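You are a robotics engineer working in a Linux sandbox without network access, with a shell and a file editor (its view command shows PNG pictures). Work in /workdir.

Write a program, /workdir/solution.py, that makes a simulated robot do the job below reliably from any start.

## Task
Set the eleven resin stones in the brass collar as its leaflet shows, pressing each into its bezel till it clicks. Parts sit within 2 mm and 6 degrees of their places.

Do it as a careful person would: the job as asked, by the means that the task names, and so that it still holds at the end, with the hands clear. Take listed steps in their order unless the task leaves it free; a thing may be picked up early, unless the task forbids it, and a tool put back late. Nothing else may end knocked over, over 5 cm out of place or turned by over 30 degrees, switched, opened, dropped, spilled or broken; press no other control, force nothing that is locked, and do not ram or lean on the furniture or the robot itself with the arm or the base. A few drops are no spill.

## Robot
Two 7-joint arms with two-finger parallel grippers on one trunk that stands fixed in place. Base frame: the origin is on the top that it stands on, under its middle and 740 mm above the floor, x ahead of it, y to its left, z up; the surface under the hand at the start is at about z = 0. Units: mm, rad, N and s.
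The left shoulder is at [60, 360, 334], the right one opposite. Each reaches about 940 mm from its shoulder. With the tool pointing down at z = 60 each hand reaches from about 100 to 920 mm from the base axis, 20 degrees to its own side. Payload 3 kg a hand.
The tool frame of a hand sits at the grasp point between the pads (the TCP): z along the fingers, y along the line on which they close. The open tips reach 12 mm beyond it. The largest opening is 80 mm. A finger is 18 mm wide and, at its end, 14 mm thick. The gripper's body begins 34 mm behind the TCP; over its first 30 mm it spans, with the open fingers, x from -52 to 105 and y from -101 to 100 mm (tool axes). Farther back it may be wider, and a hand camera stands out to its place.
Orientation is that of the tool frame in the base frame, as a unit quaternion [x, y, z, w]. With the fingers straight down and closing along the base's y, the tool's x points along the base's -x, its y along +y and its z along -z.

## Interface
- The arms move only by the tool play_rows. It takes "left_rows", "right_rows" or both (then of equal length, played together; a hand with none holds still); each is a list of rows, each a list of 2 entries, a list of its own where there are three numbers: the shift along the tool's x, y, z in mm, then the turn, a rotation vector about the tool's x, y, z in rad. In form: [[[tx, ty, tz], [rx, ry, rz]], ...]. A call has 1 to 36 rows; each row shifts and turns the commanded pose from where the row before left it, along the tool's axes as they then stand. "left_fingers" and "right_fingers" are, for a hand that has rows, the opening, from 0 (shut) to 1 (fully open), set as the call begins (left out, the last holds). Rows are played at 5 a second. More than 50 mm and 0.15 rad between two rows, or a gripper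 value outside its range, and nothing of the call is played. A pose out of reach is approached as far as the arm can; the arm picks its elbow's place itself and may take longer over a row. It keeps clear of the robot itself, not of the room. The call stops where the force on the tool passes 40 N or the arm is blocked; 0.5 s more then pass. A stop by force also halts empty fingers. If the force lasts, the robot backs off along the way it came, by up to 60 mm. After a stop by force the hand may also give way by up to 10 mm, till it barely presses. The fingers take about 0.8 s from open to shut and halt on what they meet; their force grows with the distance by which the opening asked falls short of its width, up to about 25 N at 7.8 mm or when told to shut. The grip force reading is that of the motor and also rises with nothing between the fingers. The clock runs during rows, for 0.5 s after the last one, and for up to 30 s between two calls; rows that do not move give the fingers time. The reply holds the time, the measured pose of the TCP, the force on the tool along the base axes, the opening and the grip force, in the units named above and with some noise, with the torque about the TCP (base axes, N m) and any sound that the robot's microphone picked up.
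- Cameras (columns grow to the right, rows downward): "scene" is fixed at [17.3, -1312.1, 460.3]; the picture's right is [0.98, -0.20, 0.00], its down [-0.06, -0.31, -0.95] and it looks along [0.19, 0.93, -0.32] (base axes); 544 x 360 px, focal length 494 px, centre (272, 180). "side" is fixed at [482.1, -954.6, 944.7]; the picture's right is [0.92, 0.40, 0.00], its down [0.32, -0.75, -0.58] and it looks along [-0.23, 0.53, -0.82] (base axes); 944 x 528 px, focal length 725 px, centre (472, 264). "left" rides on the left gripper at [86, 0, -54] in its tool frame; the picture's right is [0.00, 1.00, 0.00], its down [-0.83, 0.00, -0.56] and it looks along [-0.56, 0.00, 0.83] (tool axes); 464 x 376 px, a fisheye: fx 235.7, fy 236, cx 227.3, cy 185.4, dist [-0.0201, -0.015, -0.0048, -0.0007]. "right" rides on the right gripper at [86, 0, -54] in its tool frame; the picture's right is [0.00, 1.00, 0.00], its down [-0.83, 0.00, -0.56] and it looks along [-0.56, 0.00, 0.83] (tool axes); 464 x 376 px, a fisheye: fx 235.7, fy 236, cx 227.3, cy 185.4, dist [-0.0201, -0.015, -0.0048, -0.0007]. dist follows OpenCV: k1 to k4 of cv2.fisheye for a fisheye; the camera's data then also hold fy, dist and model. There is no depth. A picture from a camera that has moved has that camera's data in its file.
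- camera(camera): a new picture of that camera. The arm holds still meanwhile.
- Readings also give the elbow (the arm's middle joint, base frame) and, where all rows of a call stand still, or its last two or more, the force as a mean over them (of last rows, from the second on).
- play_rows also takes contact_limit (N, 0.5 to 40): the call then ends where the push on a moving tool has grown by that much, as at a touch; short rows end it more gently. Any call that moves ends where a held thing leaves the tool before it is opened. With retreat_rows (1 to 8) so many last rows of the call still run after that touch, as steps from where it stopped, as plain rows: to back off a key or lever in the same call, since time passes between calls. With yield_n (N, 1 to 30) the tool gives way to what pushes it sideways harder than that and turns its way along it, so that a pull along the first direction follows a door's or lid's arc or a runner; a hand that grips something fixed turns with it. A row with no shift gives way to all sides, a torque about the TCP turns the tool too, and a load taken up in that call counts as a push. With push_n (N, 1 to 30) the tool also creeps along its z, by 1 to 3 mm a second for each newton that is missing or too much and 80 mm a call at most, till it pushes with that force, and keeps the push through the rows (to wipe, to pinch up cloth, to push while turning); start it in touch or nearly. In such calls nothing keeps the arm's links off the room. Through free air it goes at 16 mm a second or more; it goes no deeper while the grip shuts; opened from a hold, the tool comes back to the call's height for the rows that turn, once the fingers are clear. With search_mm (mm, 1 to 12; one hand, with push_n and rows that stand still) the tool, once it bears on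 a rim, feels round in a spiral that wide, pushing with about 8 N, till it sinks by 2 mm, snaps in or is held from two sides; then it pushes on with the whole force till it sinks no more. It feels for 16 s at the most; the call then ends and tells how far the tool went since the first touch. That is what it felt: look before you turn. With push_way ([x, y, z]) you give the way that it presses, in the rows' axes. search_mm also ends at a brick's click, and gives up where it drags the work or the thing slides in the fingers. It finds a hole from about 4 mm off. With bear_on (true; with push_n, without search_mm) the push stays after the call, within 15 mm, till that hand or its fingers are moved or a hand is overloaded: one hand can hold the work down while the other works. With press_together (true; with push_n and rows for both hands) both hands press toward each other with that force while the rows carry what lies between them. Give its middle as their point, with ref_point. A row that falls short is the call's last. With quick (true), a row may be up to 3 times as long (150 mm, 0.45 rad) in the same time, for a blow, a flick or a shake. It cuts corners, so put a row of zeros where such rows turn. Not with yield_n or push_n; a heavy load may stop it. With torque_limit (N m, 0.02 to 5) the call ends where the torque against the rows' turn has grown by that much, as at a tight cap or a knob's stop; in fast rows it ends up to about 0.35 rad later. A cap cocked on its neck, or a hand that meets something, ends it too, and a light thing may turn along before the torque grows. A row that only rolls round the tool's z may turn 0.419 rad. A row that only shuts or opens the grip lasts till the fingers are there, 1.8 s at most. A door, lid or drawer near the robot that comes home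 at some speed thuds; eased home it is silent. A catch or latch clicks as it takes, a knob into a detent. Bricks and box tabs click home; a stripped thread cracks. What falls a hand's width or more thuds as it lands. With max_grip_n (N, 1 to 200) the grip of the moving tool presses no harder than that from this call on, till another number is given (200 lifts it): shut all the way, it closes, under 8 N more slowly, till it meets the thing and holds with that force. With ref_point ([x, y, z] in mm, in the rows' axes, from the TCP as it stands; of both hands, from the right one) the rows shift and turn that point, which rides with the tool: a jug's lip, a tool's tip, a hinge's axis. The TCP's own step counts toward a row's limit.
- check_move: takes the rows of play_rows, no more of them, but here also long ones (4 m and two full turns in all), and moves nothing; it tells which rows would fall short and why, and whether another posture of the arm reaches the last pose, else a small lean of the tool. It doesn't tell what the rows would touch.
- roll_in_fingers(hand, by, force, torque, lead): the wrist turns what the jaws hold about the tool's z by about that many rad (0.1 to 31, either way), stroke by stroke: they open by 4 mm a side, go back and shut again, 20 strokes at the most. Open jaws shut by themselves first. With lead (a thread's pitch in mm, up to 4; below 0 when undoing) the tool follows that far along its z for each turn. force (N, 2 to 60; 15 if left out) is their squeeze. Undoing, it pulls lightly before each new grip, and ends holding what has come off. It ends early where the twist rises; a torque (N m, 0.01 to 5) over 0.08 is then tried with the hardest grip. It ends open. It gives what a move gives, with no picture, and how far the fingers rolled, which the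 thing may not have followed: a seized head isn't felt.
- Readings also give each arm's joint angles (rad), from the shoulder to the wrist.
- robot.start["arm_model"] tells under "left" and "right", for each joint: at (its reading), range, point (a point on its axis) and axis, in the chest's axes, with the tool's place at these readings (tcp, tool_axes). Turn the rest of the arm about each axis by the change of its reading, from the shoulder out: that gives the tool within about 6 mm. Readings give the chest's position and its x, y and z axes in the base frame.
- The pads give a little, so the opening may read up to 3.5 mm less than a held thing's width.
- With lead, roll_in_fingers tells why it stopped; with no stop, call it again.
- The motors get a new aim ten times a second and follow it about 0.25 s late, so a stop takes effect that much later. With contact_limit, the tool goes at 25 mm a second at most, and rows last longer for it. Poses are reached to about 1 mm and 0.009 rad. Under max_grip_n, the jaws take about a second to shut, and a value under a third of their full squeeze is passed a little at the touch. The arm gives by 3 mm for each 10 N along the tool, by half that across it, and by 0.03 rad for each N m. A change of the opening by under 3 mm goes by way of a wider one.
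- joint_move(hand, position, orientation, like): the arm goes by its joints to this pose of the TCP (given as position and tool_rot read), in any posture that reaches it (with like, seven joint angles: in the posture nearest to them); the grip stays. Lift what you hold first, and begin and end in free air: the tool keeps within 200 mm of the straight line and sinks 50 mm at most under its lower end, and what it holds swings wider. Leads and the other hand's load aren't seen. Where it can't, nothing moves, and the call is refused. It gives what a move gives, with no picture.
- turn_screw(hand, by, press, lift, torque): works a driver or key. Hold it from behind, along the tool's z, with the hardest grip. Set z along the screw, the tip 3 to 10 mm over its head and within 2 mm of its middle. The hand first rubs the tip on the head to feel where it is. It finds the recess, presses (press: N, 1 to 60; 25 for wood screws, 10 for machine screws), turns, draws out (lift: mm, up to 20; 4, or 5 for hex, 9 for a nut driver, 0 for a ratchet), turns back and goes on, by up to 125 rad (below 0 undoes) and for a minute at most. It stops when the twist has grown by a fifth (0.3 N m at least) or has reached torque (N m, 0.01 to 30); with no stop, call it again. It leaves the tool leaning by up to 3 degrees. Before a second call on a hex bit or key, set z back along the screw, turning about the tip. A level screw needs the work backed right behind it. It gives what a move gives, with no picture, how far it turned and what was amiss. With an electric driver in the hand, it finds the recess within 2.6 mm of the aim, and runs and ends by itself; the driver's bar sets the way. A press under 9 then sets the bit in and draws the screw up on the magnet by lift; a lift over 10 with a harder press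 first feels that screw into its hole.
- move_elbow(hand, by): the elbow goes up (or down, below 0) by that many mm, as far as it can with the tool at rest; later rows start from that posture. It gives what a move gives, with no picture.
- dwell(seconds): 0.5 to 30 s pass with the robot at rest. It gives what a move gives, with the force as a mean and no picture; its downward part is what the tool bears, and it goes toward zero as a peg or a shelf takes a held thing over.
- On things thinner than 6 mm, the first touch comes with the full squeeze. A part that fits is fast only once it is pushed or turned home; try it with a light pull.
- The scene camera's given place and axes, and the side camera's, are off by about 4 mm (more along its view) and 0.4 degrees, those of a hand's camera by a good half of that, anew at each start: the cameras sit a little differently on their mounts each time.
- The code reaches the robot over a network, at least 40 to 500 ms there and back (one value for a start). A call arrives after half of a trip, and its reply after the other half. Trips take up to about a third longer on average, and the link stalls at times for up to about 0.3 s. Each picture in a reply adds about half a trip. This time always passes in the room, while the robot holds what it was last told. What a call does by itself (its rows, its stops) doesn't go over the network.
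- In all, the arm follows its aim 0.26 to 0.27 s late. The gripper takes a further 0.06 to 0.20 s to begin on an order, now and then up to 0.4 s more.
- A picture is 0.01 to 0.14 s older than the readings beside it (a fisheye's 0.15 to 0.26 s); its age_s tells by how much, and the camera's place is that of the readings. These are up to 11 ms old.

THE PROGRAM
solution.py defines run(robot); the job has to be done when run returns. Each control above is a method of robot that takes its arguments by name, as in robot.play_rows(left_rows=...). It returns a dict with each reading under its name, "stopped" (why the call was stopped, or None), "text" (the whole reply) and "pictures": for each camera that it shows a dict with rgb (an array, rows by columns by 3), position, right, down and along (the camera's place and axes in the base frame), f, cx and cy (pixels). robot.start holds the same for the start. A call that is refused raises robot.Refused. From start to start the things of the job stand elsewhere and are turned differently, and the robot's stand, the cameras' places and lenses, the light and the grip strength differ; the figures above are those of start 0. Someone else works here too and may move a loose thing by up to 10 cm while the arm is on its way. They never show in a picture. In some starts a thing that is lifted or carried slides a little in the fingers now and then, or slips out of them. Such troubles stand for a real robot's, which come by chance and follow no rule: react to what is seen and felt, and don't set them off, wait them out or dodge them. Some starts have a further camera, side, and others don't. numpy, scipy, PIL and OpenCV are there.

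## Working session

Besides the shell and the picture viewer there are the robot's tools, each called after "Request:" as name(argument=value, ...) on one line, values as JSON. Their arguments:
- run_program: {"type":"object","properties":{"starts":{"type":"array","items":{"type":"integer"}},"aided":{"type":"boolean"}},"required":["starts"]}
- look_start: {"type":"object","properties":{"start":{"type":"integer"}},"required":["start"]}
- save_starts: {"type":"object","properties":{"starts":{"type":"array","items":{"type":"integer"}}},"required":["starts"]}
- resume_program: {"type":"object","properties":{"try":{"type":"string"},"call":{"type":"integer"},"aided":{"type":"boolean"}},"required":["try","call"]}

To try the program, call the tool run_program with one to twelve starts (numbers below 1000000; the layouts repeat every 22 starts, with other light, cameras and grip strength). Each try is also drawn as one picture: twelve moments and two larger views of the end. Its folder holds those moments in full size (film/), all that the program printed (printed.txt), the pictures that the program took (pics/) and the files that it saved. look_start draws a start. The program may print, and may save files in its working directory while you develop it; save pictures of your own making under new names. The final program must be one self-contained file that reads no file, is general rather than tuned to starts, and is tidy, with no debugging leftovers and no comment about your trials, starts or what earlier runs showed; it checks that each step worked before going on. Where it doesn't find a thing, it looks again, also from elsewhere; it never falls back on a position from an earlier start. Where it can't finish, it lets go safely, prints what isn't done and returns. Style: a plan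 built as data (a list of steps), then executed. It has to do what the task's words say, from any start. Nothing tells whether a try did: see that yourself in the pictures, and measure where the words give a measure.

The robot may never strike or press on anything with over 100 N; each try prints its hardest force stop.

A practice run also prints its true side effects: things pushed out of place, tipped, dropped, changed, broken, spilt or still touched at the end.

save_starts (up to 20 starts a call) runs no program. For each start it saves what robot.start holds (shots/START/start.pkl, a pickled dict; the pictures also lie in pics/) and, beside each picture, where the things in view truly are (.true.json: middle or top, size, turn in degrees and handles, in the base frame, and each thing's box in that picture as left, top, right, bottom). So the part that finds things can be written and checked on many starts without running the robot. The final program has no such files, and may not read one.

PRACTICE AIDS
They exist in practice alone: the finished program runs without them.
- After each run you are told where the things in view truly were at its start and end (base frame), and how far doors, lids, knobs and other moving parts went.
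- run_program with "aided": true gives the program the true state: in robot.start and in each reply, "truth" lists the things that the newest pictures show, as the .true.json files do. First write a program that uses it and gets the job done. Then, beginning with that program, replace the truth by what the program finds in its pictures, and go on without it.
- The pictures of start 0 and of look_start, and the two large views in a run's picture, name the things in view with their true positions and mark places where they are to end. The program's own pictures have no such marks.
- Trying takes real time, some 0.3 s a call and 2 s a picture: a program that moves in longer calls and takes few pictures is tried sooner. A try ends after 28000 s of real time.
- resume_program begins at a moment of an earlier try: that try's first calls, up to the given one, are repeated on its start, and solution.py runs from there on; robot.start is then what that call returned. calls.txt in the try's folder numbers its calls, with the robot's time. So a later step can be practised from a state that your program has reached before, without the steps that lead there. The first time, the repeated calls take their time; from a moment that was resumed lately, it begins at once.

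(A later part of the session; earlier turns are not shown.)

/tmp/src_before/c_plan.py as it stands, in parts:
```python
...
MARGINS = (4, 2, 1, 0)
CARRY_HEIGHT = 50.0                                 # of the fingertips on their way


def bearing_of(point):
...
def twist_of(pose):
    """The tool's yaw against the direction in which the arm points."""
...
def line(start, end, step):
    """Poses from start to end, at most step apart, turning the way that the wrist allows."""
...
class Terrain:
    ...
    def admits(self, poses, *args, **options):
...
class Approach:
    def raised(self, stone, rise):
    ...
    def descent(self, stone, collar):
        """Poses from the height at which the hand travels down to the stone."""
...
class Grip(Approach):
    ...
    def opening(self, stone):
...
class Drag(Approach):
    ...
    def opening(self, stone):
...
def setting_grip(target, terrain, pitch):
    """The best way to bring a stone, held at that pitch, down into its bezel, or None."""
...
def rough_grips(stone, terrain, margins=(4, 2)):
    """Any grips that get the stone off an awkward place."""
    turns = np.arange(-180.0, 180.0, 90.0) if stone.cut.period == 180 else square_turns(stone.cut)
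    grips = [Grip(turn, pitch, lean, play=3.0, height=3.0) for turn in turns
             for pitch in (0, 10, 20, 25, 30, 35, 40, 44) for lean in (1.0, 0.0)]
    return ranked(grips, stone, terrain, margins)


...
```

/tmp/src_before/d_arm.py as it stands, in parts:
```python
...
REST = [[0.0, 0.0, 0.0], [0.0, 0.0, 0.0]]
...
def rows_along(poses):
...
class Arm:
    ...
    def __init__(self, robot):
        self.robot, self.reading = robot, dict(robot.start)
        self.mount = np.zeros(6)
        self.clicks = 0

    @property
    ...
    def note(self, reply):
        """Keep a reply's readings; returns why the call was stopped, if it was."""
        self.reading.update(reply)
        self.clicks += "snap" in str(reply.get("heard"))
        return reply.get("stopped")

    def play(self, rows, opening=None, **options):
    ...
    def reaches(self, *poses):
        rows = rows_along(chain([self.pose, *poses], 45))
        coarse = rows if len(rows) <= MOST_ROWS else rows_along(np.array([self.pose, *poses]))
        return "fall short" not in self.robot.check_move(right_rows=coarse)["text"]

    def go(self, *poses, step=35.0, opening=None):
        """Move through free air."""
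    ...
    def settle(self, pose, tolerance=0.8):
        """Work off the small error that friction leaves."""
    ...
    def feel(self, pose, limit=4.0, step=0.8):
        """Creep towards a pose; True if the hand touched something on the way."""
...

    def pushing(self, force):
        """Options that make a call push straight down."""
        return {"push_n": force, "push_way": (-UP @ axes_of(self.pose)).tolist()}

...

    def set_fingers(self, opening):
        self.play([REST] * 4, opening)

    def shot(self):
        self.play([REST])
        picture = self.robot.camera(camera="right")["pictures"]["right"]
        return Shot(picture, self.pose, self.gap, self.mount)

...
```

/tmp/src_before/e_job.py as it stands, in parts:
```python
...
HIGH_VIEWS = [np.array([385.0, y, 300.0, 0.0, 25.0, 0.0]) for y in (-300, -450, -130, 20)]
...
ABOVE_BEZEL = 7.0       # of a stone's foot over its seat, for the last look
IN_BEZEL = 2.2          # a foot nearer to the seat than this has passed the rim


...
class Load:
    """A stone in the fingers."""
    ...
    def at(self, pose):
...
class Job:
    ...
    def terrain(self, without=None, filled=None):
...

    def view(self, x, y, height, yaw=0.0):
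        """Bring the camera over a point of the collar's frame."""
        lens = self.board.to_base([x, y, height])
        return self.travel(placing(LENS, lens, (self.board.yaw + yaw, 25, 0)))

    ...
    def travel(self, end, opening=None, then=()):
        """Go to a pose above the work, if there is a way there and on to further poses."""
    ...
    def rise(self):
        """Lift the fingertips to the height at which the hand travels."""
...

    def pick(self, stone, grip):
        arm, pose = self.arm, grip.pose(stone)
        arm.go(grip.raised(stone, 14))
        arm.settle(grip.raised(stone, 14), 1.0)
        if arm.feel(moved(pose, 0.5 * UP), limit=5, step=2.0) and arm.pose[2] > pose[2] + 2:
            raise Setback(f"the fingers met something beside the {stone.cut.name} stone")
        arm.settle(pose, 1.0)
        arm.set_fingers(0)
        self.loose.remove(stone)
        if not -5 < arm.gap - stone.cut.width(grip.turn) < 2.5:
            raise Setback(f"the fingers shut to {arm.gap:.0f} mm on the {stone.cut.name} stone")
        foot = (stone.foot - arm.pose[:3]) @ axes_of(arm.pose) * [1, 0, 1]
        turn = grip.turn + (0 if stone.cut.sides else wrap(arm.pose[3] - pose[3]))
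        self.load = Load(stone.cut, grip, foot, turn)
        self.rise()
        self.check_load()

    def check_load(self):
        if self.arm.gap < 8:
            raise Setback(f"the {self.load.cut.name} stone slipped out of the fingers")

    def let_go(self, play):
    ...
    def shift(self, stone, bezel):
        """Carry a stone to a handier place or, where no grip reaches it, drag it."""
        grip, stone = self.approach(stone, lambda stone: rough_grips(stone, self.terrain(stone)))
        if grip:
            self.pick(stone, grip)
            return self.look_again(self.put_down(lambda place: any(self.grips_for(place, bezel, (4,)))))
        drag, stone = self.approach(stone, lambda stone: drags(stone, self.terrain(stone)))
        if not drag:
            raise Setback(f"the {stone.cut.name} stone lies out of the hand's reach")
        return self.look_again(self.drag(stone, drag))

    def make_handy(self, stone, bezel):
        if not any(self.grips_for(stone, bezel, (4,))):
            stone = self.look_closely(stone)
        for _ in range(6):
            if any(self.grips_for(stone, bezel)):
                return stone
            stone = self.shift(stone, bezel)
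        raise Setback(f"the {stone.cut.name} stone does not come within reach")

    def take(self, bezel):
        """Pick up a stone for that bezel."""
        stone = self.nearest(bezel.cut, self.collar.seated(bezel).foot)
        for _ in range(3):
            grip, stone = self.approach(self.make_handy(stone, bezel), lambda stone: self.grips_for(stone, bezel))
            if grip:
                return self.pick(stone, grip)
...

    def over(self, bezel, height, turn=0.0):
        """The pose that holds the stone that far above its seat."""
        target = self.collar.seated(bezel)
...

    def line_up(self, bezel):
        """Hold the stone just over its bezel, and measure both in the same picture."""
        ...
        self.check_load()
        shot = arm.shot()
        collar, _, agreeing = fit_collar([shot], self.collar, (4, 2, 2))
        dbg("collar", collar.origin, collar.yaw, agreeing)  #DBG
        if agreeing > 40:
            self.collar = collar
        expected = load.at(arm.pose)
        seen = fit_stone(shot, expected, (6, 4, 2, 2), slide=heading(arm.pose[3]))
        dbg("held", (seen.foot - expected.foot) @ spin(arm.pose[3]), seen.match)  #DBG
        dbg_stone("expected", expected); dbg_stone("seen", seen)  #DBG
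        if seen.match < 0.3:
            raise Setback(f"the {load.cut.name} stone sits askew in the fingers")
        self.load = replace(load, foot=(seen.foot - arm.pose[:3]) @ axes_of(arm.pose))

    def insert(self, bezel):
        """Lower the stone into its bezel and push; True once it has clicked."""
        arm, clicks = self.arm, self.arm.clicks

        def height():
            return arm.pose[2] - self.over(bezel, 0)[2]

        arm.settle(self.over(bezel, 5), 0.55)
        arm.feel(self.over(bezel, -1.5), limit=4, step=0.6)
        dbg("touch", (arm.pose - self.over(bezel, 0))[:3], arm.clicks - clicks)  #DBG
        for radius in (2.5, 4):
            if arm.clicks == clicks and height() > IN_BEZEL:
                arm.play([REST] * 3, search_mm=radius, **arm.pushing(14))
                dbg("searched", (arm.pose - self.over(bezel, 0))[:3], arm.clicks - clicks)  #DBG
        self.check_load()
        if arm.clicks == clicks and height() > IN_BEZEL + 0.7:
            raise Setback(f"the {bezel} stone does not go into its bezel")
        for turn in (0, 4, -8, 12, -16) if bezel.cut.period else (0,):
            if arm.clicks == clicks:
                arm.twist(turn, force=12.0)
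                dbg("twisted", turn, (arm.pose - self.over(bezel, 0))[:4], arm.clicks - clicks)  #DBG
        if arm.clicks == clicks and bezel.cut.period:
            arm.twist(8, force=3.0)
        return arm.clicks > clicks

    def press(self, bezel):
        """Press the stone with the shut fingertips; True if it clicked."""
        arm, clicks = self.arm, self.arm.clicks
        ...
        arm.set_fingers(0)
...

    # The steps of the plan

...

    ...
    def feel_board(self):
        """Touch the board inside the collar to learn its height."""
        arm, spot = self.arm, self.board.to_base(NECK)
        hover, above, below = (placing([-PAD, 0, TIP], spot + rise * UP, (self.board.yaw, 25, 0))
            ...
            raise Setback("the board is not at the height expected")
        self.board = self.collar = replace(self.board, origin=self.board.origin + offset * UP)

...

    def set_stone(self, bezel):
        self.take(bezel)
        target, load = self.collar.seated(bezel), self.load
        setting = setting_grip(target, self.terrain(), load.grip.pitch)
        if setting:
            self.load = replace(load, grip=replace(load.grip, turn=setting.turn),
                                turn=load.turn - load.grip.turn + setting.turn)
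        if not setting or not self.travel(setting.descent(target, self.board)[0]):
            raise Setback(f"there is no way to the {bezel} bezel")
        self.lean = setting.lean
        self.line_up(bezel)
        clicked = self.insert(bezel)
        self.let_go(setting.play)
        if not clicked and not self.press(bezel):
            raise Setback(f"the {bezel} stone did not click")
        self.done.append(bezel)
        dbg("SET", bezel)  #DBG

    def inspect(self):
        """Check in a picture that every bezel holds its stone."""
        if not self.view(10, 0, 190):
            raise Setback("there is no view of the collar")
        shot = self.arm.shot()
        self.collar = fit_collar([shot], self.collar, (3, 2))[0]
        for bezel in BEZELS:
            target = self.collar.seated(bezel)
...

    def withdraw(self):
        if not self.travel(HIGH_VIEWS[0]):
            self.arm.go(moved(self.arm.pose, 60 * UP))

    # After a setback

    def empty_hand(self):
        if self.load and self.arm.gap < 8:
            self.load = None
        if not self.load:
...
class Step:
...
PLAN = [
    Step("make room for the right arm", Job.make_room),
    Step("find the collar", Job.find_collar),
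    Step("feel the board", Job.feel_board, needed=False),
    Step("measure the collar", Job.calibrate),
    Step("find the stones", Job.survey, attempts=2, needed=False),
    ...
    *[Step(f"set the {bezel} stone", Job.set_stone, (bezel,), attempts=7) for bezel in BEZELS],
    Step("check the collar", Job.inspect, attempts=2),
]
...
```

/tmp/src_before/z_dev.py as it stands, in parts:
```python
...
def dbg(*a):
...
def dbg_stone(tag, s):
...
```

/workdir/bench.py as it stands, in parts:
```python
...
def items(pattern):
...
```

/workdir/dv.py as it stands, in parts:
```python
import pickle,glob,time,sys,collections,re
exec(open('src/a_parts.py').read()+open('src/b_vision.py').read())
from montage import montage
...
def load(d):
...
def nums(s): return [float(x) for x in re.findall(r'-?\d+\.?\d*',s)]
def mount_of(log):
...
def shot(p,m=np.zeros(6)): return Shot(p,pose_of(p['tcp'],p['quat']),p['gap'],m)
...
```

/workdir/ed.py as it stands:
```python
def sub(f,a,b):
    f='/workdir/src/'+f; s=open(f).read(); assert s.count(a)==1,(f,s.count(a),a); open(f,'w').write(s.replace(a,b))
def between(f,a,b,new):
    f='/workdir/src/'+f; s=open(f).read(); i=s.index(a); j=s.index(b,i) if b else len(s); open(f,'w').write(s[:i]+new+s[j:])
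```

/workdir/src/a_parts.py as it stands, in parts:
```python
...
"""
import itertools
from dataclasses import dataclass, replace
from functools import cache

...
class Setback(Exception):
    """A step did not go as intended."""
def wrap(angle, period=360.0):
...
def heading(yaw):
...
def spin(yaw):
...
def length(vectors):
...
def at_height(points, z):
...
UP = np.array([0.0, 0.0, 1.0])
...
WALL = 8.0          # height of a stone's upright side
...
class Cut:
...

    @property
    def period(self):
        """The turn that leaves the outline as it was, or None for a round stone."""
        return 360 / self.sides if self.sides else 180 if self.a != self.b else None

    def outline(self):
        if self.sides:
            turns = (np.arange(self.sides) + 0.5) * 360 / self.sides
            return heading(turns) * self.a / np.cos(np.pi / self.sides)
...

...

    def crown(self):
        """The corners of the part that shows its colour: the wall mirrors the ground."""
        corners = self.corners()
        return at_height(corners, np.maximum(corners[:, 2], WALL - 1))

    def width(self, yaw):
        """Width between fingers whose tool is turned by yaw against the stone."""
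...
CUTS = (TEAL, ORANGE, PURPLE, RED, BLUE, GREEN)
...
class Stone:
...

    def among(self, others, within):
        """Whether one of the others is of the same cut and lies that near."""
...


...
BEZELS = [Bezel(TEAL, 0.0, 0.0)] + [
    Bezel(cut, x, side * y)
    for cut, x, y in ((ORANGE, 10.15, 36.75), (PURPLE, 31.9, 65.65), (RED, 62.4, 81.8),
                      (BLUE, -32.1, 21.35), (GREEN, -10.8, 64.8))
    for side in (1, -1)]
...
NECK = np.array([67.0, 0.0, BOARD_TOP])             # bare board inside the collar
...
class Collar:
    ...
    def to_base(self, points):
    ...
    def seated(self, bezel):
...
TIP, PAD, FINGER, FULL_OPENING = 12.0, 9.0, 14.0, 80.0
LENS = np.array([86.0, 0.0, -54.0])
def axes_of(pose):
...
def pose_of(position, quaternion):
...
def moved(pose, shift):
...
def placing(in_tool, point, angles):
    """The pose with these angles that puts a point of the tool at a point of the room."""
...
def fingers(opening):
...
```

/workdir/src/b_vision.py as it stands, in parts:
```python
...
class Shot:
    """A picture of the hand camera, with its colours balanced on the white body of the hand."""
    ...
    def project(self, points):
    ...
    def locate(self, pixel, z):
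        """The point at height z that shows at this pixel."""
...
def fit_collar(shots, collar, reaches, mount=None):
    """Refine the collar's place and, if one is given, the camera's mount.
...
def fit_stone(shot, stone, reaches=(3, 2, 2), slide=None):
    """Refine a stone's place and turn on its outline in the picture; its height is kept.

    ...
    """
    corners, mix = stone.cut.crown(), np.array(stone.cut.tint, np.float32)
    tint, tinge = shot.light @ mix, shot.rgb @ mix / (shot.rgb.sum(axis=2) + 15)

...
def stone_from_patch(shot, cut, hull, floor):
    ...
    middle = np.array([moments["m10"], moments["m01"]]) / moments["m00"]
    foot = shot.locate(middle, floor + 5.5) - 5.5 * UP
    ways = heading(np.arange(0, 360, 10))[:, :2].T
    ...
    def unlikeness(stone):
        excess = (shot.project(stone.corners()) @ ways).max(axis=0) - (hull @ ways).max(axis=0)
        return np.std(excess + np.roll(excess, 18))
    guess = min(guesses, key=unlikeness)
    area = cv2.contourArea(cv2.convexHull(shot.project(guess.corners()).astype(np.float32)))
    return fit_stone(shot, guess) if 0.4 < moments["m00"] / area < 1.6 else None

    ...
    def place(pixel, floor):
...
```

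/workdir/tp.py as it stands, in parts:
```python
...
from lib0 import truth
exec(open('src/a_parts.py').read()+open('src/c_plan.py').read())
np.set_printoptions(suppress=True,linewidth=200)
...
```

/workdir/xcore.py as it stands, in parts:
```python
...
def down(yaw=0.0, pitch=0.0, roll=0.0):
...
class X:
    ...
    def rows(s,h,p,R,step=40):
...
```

```bash
cd /workdir && export OMP_NUM_THREADS=1 && python - <<'E'
from ed import *
sub('b_vision.py','''    foot = shot.locate(middle, floor + 5.5) - 5.5 * UP''','''    foot = shot.locate(middle, floor + WALL) - WALL * UP''')
sub('b_vision.py','''        excess = (shot.project(stone.corners()) @ ways)''','''        excess = (shot.project(stone.crown()) @ ways)''')
sub('b_vision.py','''cv2.convexHull(shot.project(guess.corners()).astype(np.float32)))
    return fit_stone(shot, guess) if 0.4 < moments["m00"] / area < 1.6 else None''','''cv2.convexHull(shot.project(guess.crown()).astype(np.float32)))
    return fit_stone(shot, guess) if 0.45 < moments["m00"] / area < 1.8 else None''')
sub('a_parts.py','''    def crown(self):
        """The corners of the part that shows its colour: the wall mirrors the ground."""
        corners = self.corners()
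        return at_height(corners, np.maximum(corners[:, 2], WALL - 1))
''','''    def crown(self):
        """The corners of the part that shows its colour: the wall mostly mirrors the ground."""
        corners = self.corners()
        return at_height(corners, np.maximum(corners[:, 2], WALL - 1))
''')
sub('a_parts.py','''    def among(self, others, within):''','''    def crown(self):
        return self.cut.crown() @ spin(self.yaw).T + self.foot

    def among(self, others, within):''')
E
cat > hl.py <<'E'
exec(open('dv.py').read())
R=collections.defaultdict(list)
for d in sorted(sum((glob.glob('runs/'+a+'_*') for a in sys.argv[1:]),[])):
    pics,log=load(d); m=mount_of(log); L=log.split('\n'); rows=[]
    for i,l in enumerate(L):
        if l.startswith('collar '):
            k=int(L[i-1].split()[-1]); p=pics[k]; s=shot(p,m); co=nums(l); e=L[i+2]; name=e.split()[1]; n=nums(e); cut=[c for c in CUTS if c.name==name][0]
            pose=pose_of(p['tcp'],p['quat']); exp=Stone(cut,np.array(n[:3]),co[3]); ax=heading(pose[3])
            if not p.get('truth'): continue
            tc=[t for t in p['truth'] if 'brass' in t['name']]
            r=fit_stone(s,exp,(6,4,2,2),slide=ax); old=nums(L[i+1])
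            rows.append((name,np.array(n[3:6]),ax,(r.foot-exp.foot)@ax,r.match,old[0],old[3]))
    if not rows: continue
    off=np.median([r[1] for r in rows],0)
    for name,e,ax,new,mt,old,om in rows:
        e0=(e-off)@ax; R[name].append((e0,e0+old,e0+new,mt))
for k,v in R.items():
    v=np.array(v); print(k); print('  expected',v[:,0].round(1)); print('  old     ',v[:,1].round(1)); print('  new     ',v[:,2].round(1)); print('  match   ',v[:,3].round(2))
v=np.vstack(list(R.values())); print(v[:,:3].mean(0),v[:,:3].std(0))
E
python hl.py 013 016 & timeout 500 python bench.py 016 013 | tail -22; wait
```

```text
teal
  expected [-0.4  0.   0.2  0.  -0.   0.1 -0.9]
  old      [-0.5 -1.  -0.9  0.   1.1 -0.6 -1.3]
  new      [-3.3 -3.1 -2.6 -3.3 -2.6 -2.4 -1.9]
  match    [0.39 0.22 0.28 0.83 0.44 0.78 0.44]
orange
  expected [-0.3  2.2  0.6 -0.4  2.1  2.1 -1.7 -0.1 -0.3 -0.6]
  old      [ 0.9  1.3 -0.5 -0.6  0.2  1.4 -0.8 -0.2 -0.5 -0.2]
  new      [-2.   0.8 -1.9 -2.   0.9 -1.  -2.7 -0.  -1.8 -2.1]
  match    [0.88 0.44 0.92 0.8  0.32 0.68 0.92 0.62 0.88 0.8 ]
purple
  expected [ 0.2  0.3  0.   0.5  0.2  1.7  0.3  0.7 -0. ]
  old      [ 0.9  1.  -1.2  0.8  1.5 -0.5 -0.6  0.4  0.3]
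  new      [-0.4 -0.2 -4.2 -1.1 -0.6 -2.3 -2.3 -0.1 -1.7]
  match    [0.5  0.44 0.38 0.44 0.56 0.38 0.81 0.31 0.38]
red
  expected [-1.   1.1 -0.9  0.8 -0.8 -1.  -0.2  0.9]
  old      [ 0.3  2.2 -0.3  2.1 -2.9 -1.6 -0.4  0.2]
  new      [-1.  -0.  -1.9  0.6 -3.1 -0.8 -2.2 -1.4]
  match    [0.67 0.71 0.5  0.59 0.5  0.74 0.87 0.46]
blue
  expected [ 0.8  0.   0.9 -0.5  0.2 -0.7 -1.7 -1.1]
  old      [ 0.9  0.6  0.8  1.6 -1.3 -0.5  0.2 -0.2]
  new      [-2.1 -0.5 -0.9 -0.5 -3.1 -2.3 -1.8 -2. ]
  match    [0.44 0.48 0.48 0.68 0.76 0.76 0.52 0.75]
green
  expected [-0.7  0.6 -0.5  0.8  0.6 -0.2 -0.5 -0.5]
  old      [ 1.1  0.2  2.1  0.5 -1.4 -1.4 -2.2 -0.6]
  new      [-0.8 -2.1  0.6 -2.8 -2.4 -2.9 -1.9 -1.1]
  match    [0.73 0.52 0.58 0.36 0.58 0.58 0.45 0.55]
[ 0.06  0.01 -1.6 ] [0.87 1.1  1.18]
miss 016_start25 14 red [ 167.  -350.     1.3]
false 016_start25 26 green [280.33  34.55   1.3 ] [-20.25 225.94] 0.81 False
false 016_start25 31 purple [350.49  18.54   1.3 ] [ 49.92 209.96] 0.81 False
false 016_start25 48 blue [ 246.13 -153.51   20.3 ] [-54.38  37.87] 0.77 False
miss 016_start28 59 orange [ 147.  -230.     1.3]
false 016_start37 33 green [ 344.63 -218.54    1.5 ] [ 44.62 170.54] 0.54 False
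false 016_start37 38 orange [ 357.98 -470.87   26.8 ] [ 57.83 -81.8 ] 0.48 False
false 016_start41 10 orange [262.57 153.66   1.  ] [-37.97 344.54] 0.48 False
miss 016_start41 51 red [239. -28.   1.]
false 016_start41 55 orange [ 364.64 -109.21   26.3 ] [64.28 81.73] 0.46 False
[('blue', 181), ('false blue', 1), ('false green', 2), ('false orange', 3), ('false purple', 1), ('green', 149), ('miss orange', 1), ('miss red', 2), ('orange', 177), ('purple', 157), ('red', 181), ('teal', 33)] 111.47782778739929
teal 13 yaw [0.47 0.96 1.13] match [0.81 0.85 1.  ]
orange 61 yaw [0.37 1.13 5.46] match [0.5  0.62 0.96]
purple 42 yaw [ 0.92  3.89 10.4 ] match [0.65 0.88 1.  ]
blue 55 yaw [0. 0. 0.] match [0.69 0.81 0.94]
red 61 yaw [0. 0. 0.] match [0.71 0.83 0.96]
green 50 yaw [0.43 1.02 2.32] match [0.54 0.79 0.96]
```

```bash
cd /workdir && export OMP_NUM_THREADS=1 && python - <<'E'
from ed import *
sub('b_vision.py','''    corners, mix = stone.cut.crown(), np.array(stone.cut.tint, np.float32)
''','''    corners = stone.cut.crown() if slide is None else stone.cut.corners()
    mix = np.array(stone.cut.tint, np.float32)
''')
E
python hl.py 013 016; grep -h -A1 -E "^touch" runs/016*/log.txt runs/013*/log.txt | grep -E "^touch" | tr '\n' ';' | cut -c1-1800; echo; grep -h -B1 -E "^searched" runs/016*/log.txt runs/013*/log.txt | cut -c1-260
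```

```text
teal
  expected [-0.4  0.   0.2  0.  -0.   0.1 -0.9]
  old      [-0.5 -1.  -0.9  0.   1.1 -0.6 -1.3]
  new      [-1.  -1.5 -1.3 -1.7 -1.  -0.8 -1.1]
  match    [0.41 0.35 0.35 0.65 0.53 0.82 0.62]
orange
  expected [-0.3  2.2  0.6 -0.4  2.1  2.1 -1.7 -0.1 -0.3 -0.6]
  old      [ 0.9  1.3 -0.5 -0.6  0.2  1.4 -0.8 -0.2 -0.5 -0.2]
  new      [-0.4  0.4 -0.1 -0.6  0.1  1.7 -0.9 -0.1 -0.1 -0.5]
  match    [0.92 0.75 0.92 0.83 0.83 0.79 0.92 0.38 0.92 0.71]
purple
  expected [ 0.2  0.3  0.   0.5  0.2  1.7  0.3  0.7 -0. ]
  old      [ 0.9  1.  -1.2  0.8  1.5 -0.5 -0.6  0.4  0.3]
  new      [-0.9 -0.7 -1.6  0.8  1.3 -1.2 -0.7  0.6  0. ]
  match    [0.57 0.43 0.29 0.36 0.57 0.47 0.87 0.43 0.57]
red
  expected [-1.   1.1 -0.9  0.8 -0.8 -1.  -0.2  0.9]
  old      [ 0.3  2.2 -0.3  2.1 -2.9 -1.6 -0.4  0.2]
  new      [-0.5  1.6 -0.2  1.5 -3.  -0.7 -0.6  0.4]
  match    [0.36 0.9  0.41 0.55 0.59 0.9  0.81 0.5 ]
blue
  expected [ 0.8  0.   0.9 -0.5  0.2 -0.7 -1.7 -1.1]
  old      [ 0.9  0.6  0.8  1.6 -1.3 -0.5  0.2 -0.2]
  new      [-0.4 -0.8  0.7  1.3 -1.5 -0.6 -0.1 -0.3]
  match    [0.41 0.57 0.36 0.73 0.64 0.77 0.59 0.71]
green
  expected [-0.7  0.6 -0.5  0.8  0.6 -0.2 -0.5 -0.5]
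  old      [ 1.1  0.2  2.1  0.5 -1.4 -1.4 -2.2 -0.6]
  new      [-0.1 -0.5  2.1  0.1 -0.9 -1.3 -1.6  0.3]
  match    [0.67 0.6  0.53 0.33 0.6  0.6  0.43 0.57]
[ 0.06  0.01 -0.33] [0.87 1.1  0.99]
touch [0.3 0.6 1.4] 0;touch [0.4 0.1 0.3] 1;touch [0.6 0.3 0.4] 1;touch [-0.3 -0.1  0.5] 1;touch [ 1.4 -0.3  0.2] 1;touch [1.  0.3 2.9] 0;touch [-0.9 -0.   0.7] 1;touch [-0.6  0.2  1.4] 0;touch [0.4 0.9 1.5] 0;touch [0.  0.5 0.3] 1;touch [ 0.4 -0.7  0.3] 1;touch [ 0.1 -0.2  2.8] 0;touch [0.4 0.9 0.3] 1;touch [ 0.5 -0.6  0.3] 1;touch [1.1 0.6 0.4] 1;touch [1.2 0.3 3. ] 0;touch [1.4 0.6 2.4] 0;touch [-0.  -0.8  1.2] 1;touch [ 0.2 -1.   0.6] 1;touch [-0.5 -1.1  0.5] 1;touch [-0.5 -0.1  0.3] 1;touch [-0.2  0.   1.6] 0;touch [ 0.1 -0.5 -0.2] 1;touch [ 0.1 -0.7  0.1] 1;touch [ 0.5 -1.   0.1] 1;touch [-0.5 -0.   0.5] 1;touch [0.3 0.6 0.3] 1;touch [0.8 0.4 0.3] 1;touch [0.5 1.4 0.3] 1;touch [-0.  -0.2  3.3] 0;touch [-0.1  0.6  0.3] 1;touch [0.  0.3 1.9] 0;touch [0.5 0.5 0.3] 1;touch [-0.2  0.6 -0. ] 1;touch [-0.1  0.2  2. ] 0;touch [0.6 0.3 0.1] 1;touch [ 0.6 -0.1  2.5];touch [-0.3 -0.1  0.5];touch [-0.8 -0.5  0.1];touch [0.2 0.5 0.4];touch [0.2 0.2 2. ];touch [0.  0.4 0.5];touch [ 0.5 -0.5  0.7];touch [0.  0.1 1.5];touch [ 0.1 -0.   0.2];touch [ 1.3 -0.2  0.2];touch [ 0.1 -1.1  2.9];

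  #206 rows=3 search_mm=2.5 push_n=14 t379 [ 312.2 -353.2   42.5   90.4   25.     0.2] F[-1.4 -0.4  7.9] g16.7 q3 -0.0 the right tool went since the first touch: [-0.2, 0.0, -0.9] | heard: snap | stopped in row 3 (right hand): it sank and bears again, or is he
searched [-0.1  0.6  0. ] 1
--
  #344 rows=3 search_mm=2.5 push_n=14 t617 [ 269.7 -370.6   42.6   -0.5   25.     0.3] F[-1.4  1.9  8.2] g18.8 q3 -0.0 the right tool went since the first touch: [-0.2, 0.2, -1.1] | heard: snap | stopped in row 3 (right hand): it sank and bears again, or is he
searched [0.1 0.3 0.2] 1
--
  #173 rows=3 search_mm=2.5 push_n=14 t279 [ 310.7 -351.5   42.4   -0.3   24.8    0.3] F[-0.6 -2.3  7.5] g16.8 q3 -0.0 the right tool went since the first touch: [0.2, -1.2, -2.9] | heard: snap | stopped in row 3 (right hand): it sank and bears again, or is he
searched [ 0.9 -0.9 -1. ] 1
--
  #193 rows=3 search_mm=2.5 push_n=14 t306 [ 310.3 -423.7   42.   -91.    25.     0.3] F[-1.6 -1.3  8.1] g16.8 q3 -0.1 the right tool went since the first touch: [-0.4, -0.6, -1.7] | heard: snap | stopped in row 3 (right hand): it sank and bears again, or is h
searched [ 1.  -0.6 -0.6] 1
--
  #330 rows=3 search_mm=2.5 push_n=14 t513 [ 330.2 -256.    42.6   -0.    25.1    0. ] F[-0.   1.6  7.8] g14.0 q3 0.2 the right tool went since the first touch: [0.4, 0.5, -0.8] | heard: snap | stopped in row 3 (right hand): it sank and bears again, or is held
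searched [1.  1.1 0.4] 1
--
  #64 rows=3 search_mm=2.5 push_n=14 t92 [ 301.9 -390.4   43.    -5.6   25.     0.2] F[-2.1  0.8  8.8] g19.7 q3 -0.1 the right tool went since the first touch: [0.0, 0.0, -0.8] | stopped in row 3 (right hand): it sank and bears again, or is held from two sides
searched [0.4 0.  0.1]
--
  #342 rows=3 search_mm=2.5 push_n=14 t552 [ 291.1 -456.5   42.5   30.9   25.2   -0.2] F[-1.9  1.   7.6] g19.6 q3 -0.2 the right tool went since the first touch: [-0.2, 0.6, -0.8] | heard: snap | stopped in row 3 (right hand): it sank and bears again, or is he
searched [-0.2  0.7 -0.1]
```

```bash
cd /workdir && export OMP_NUM_THREADS=1 && python - <<'E'
from ed import *
sub('a_parts.py','''    def outline(self):
        if self.sides:
            turns = (np.arange(self.sides) + 0.5)''','''    @property
    def oval(self):
        return self.a != self.b

    def outline(self):
        if self.sides:
            turns = (np.arange(self.sides) + 0.5)''')
sub('a_parts.py',"return 360 / self.sides if self.sides else 180 if self.a != self.b else None","return 360 / self.sides if self.sides else 180 if self.oval else None")
sub('c_plan.py',"if stone.cut.period == 180 else square_turns","if stone.cut.oval else square_turns")
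open('src/c_plan.py','a').write('''

def overhead_views(point, twist, opening, terrain):
    """Poses that put the camera straight above a point, with that twist if there is room."""
    lens = np.r_[point[:2], terrain.collar.origin[2] + OVERHEAD]
    for pitch, turn in itertools.product((25, 35), (twist, 0, -45, 45, -90, 90)):
        pose = placing(LENS, lens, (bearing_of(point) + np.clip(turn, -90, 90), pitch, 0))
        if terrain.admits(pose, opening, 4):
            yield pose
''')
sub('c_plan.py','''CARRY_HEIGHT = 50.0                                 # of the fingertips on their way
''','''CARRY_HEIGHT = 50.0                                 # of the fingertips on their way
OVERHEAD = 160.0                                    # height of the camera for a look from above
''')
# arm
sub('d_arm.py','''        self.clicks = 0
''','''        self.clicked = False        # whether a click was heard, and nothing came free since
''')
sub('d_arm.py','''        self.clicks += "snap" in str(reply.get("heard"))
        return reply.get("stopped")
''','''        for sound in re.findall("snap|pop", str(reply.get("heard"))):
            self.clicked = sound == "snap"
        return reply.get("stopped")
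''')
sub('a_parts.py','import itertools\n','import itertools\nimport re\n')
sub('d_arm.py','''        return "fall short" not in self.robot.check_move(right_rows=coarse)["text"]
''','''        self.note(self.robot.check_move(right_rows=coarse))
        return "fall short" not in self.reading["text"]
''')
between('d_arm.py','    def pushing(self, force):','    def set_fingers','''    def push(self, force, rows=(REST,) * 4, **options):
        """Bear straight down through the rows."""
        way = -UP @ axes_of(self.pose)
        return self.play(list(rows), push_n=force, push_way=way.tolist(), **options)

    def slide(self, shift, force):
        """Move slowly sideways while bearing down, for as long as the hand keeps its height."""
        self.push(force)
        for pose in line(self.pose, moved(self.pose, shift), 20)[1:]:
            rows = rows_along(line(self.pose, np.r_[pose[:2], self.pose[2], pose[3:]], 1.3))
            if self.push(force, rows) or self.pose[2] < pose[2] - 2:
                return

''')
sub('d_arm.py','''        picture = self.robot.camera(camera="right")["pictures"]["right"]
        return Shot(picture, self.pose, self.gap, self.mount)''','''        self.note(self.robot.camera(camera="right"))
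        return Shot(self.reading["pictures"]["right"], self.pose, self.gap, self.mount)''')
# job
sub('e_job.py','''IN_BEZEL = 2.2          # a foot nearer to the seat than this has passed the rim
''','''IN_BEZEL = 2.9          # a foot nearer to the seat than this has passed the rim
MOST_ASKEW = 4.0        # a stone that is turned by more than this in its bezel is set again
''')
sub('e_job.py','''    def view(self, x, y, height, yaw=0.0):''','''    def look_down_on(self, stone):
        """A picture from straight above the stone, where its outline tells its turn best."""
        views = overhead_views(stone.foot, twist_of(self.arm.pose), self.arm.gap, self.terrain())
        any(self.travel(pose) for pose in itertools.islice(views, 4))
        return self.arm.shot()

    def follow_collar(self, shot):
        collar, _, agreeing = fit_collar([shot], self.collar, (4, 2, 2))
        dbg("collar", collar.origin, collar.yaw, agreeing)  #DBG
        if agreeing > 40:
            self.collar = collar

    def view(self, x, y, height, yaw=0.0):''')
between('e_job.py','    def pick(self, stone, grip):','    def check_load','''    def hover(self, stone, grip):
        if not self.travel(grip.descent(stone, self.board)[0], None if self.load else grip.opening(stone)):
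            raise Setback(f"there is no way to the place of the {stone.cut.name} stone")
        self.lean = grip.lean

    def grasp(self, stone, grip):
        arm, pose = self.arm, grip.pose(stone)
        arm.go(grip.raised(stone, 14))
        arm.settle(grip.raised(stone, 14), 1.0)
        if arm.feel(moved(pose, 0.5 * UP), limit=5, step=2.0) and arm.pose[2] > pose[2] + 2:
            raise Setback(f"the fingers met something beside the {stone.cut.name} stone")
        arm.settle(pose, 1.0)
        arm.set_fingers(0)
        if not -5 < arm.gap - stone.cut.width(grip.turn) < 2.5:
            raise Setback(f"the fingers shut to {arm.gap:.0f} mm on the {stone.cut.name} stone")
        foot = (stone.foot - arm.pose[:3]) @ axes_of(arm.pose) * [1, 0, 1]
        turn = grip.turn + (0 if stone.cut.sides else wrap(arm.pose[3] - pose[3]))
        self.load = Load(stone.cut, grip, foot, turn)

    def pick(self, stone, grip):
        self.grasp(stone, grip)
        self.loose.remove(stone)
        self.rise()
        self.check_load()

''')
between('e_job.py','            if grip:\n                return self.pick','    def over(self','''            if grip:
                break
            stone = self.shift(stone, bezel)
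        else:
            raise Setback(f"there is no grip on the {bezel} stone")
        if stone.cut.oval:
            stone.yaw = fit_stone(self.look_down_on(stone), stone, (4, 3, 2, 2)).yaw
            dbg_stone("above", stone)  #DBG
            self.hover(stone, grip)
        self.pick(stone, grip)

    def bring(self, bezel):
        """Carry the stone over its bezel; returns the way in which it will go down."""
        target, load = self.collar.seated(bezel), self.load
        setting = setting_grip(target, self.terrain(), load.grip.pitch)
        if not setting:
            raise Setback(f"there is no room at the {bezel} bezel")
        turn = load.turn - load.grip.turn + setting.turn
        self.load = replace(load, grip=replace(load.grip, turn=setting.turn), turn=turn)
        self.hover(target, setting)
        return setting

''')
between('e_job.py','        shot = arm.shot()\n        collar, _, agreeing = fit_collar([shot], self.collar, (4, 2, 2))','    # The steps of the plan','''        shot = arm.shot()
        self.follow_collar(shot)
        expected = load.at(arm.pose)
        seen = fit_stone(shot, expected, (6, 4, 2, 2), slide=heading(arm.pose[3]))
        dbg("held", (seen.foot - expected.foot) @ spin(arm.pose[3]), seen.match)  #DBG
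        dbg_stone("expected", expected); dbg_stone("seen", seen)  #DBG
        if seen.match > 0.25:
            slid = seen.foot - expected.foot
            trust = 1.0 if length(slid) > 3 else 0.5
            self.load = replace(load, foot=load.foot + trust * slid @ axes_of(arm.pose))

    def insert(self, bezel):
        """Lower the stone into its bezel and push it home."""
        arm = self.arm
        arm.clicked = False
        arm.settle(self.over(bezel, 5), 0.55)
        arm.feel(self.over(bezel, -3), limit=4, step=0.6)
        dbg("touch", (arm.pose - self.over(bezel, 0))[:3], arm.clicked)  #DBG
        for radius in (2.5, 4):
            if not arm.clicked:
                arm.push(14, search_mm=radius)
                dbg("searched", (arm.pose - self.over(bezel, 0))[:3], arm.clicked)  #DBG
        self.check_load()
        if not arm.clicked and arm.pose[2] > self.over(bezel, IN_BEZEL)[2]:
            raise Setback(f"the {bezel} stone does not go into its bezel")
        arm.push(10)

    def askew(self, bezel):
        """By how much the stone in that bezel is turned from its place."""
        shot = self.look_down_on(self.collar.seated(bezel))
        self.follow_collar(shot)
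        target = self.collar.seated(bezel)
        seen = fit_stone(shot, target, (4, 3, 2, 2))
        dbg_stone("seated", seen); dbg("off", seen.foot - target.foot, seen.yaw - target.yaw)  #DBG
        if not self.arm.clicked and (seen.match < 0.5 or length(seen.foot - target.foot) > 2.5):
            raise Setback(f"the {bezel} stone does not lie in its bezel")
        return abs(seen.yaw - target.yaw) if bezel.cut.period and seen.match > 0.7 else 0.0

    def take_out(self, bezel, setting):
        """Grip the stone in that bezel and lift it; False, with empty fingers, if it stays fast."""
        target, grip = self.collar.seated(bezel), replace(setting, height=setting.height + 1)
        self.hover(target, grip)
        self.grasp(target, grip)
        if self.arm.clicked:
            self.let_go(grip.play)
            return False
        self.rise()
        return True

    def tap(self, spot, force):
        """Come down on a spot with the shut fingertips; returns the height at which they stopped."""
        arm = self.arm
        hover, above, below = (placing([-PAD, 0, TIP], np.r_[spot[:2], z], (self.board.yaw, 25, 0))
                               for z in (self.board.origin[2] + CARRY_HEIGHT, spot[2] + 6, spot[2] - 7))
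        if not self.travel(hover, opening=0):
            raise Setback("the collar is out of reach")
        self.lean = 0.0
        arm.go(above, step=10)
        arm.settle(above)
        arm.feel(below, limit=force, step=0.6)
        height = arm.pose[2] - above[2] + 6
        self.rise()
        return height

''')
between('e_job.py','        arm, spot = self.arm, self.board.to_base(NECK)','        self.board = self.collar = replace(self.board, origin','''        offset = self.tap(self.board.to_base(NECK), force=2.5)
        dbg("board", offset)  #DBG
        if abs(offset) > 4.5:
            raise Setback("the board is not at the height expected")
''')
between('e_job.py','    def set_stone(self, bezel):','    def inspect(self):','''    def set_stone(self, bezel):
        self.take(bezel)
        setting = self.bring(bezel)
        self.line_up(bezel)
        self.insert(bezel)
        self.let_go(setting.play)
        if self.askew(bezel) > MOST_ASKEW and any(self.take_out(bezel, setting) for _ in range(3)):
            raise Setback(f"the {bezel} stone went in askew")
        if not self.arm.clicked:
            self.press(bezel)
        if not self.arm.clicked:
            raise Setback(f"the {bezel} stone did not click")
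        self.done.append(bezel)
        dbg("SET", bezel)  #DBG

    def press(self, bezel):
        height = self.tap(self.collar.seated(bezel).foot + bezel.cut.height * UP, force=15)
        dbg("pressed", bezel, height, self.arm.clicked)  #DBG
        if abs(height) > 4:
            raise Setback(f"the {bezel} stone is not at the height of its seat")

''')
sub('e_job.py','''        self.collar = fit_collar([shot], self.collar, (3, 2))[0]
''','''        self.follow_collar(shot)
''')
between('e_job.py','    def withdraw(self):','    # After a setback','''    def withdraw(self):
        """Leave the bench with empty fingers."""
        if self.load:
            self.arm.feel(moved(self.arm.pose, -self.arm.pose[2] * UP), limit=3, step=2.0)
            self.let_go(2.0)
        if self.board and not self.travel(HIGH_VIEWS[0]):
            self.arm.go(moved(self.arm.pose, 60 * UP))

''')
between('e_job.py','    Step("check the collar"',None,'''    *[Step(f"make sure of the {bezel} stone", Job.press, (bezel,), attempts=2, needed=False) for bezel in BEZELS],
    Step("check the collar", Job.inspect, attempts=2),
]


def succeeds(job, name, action, *arguments):
    try:
        action(job, *arguments)
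    except (Setback, job.arm.robot.Refused) as setback:
        print(f"{name}: {setback}")
        dbg("SETBACK", setback)  #DBG
        return False
    return True


def carry_out(job, step):
    """Try a step till it works, and put things in order after each failure."""
    for _ in range(step.attempts):
        dbg("=====", step.name, _)  #DBG
        if succeeds(job, step.name, step.action, *step.arguments):
            return True
        for _ in range(3):
            if succeeds(job, "recover", Job.recover) or not job.load:
                break
    return False


def run(robot):
    job, remaining = Job(robot), list(PLAN)
    while remaining and (carry_out(job, remaining[0]) or not remaining[0].needed):
        remaining.pop(0)
    succeeds(job, "withdraw", Job.withdraw)
    if remaining:
        print("Not done: " + "; ".join(step.name for step in remaining))
    else:
        print("All eleven stones are set.")
''')
E
./build.sh; cat runs/023_start28/calls.txt | sed -n 1,12p | cut -c1-200
```

```text
1517 solution.py
1 1.4 s play_rows
2 3.7 s play_rows
3 7.2 s joint_move
4 8.1 s play_rows
5 8.9 s play_rows
6 8.9 s camera
7 10.2 s check_move
8 13.8 s play_rows
9 15.2 s play_rows
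10 18.5 s play_rows
11 19.9 s play_rows
12 22.0 s play_rows
```

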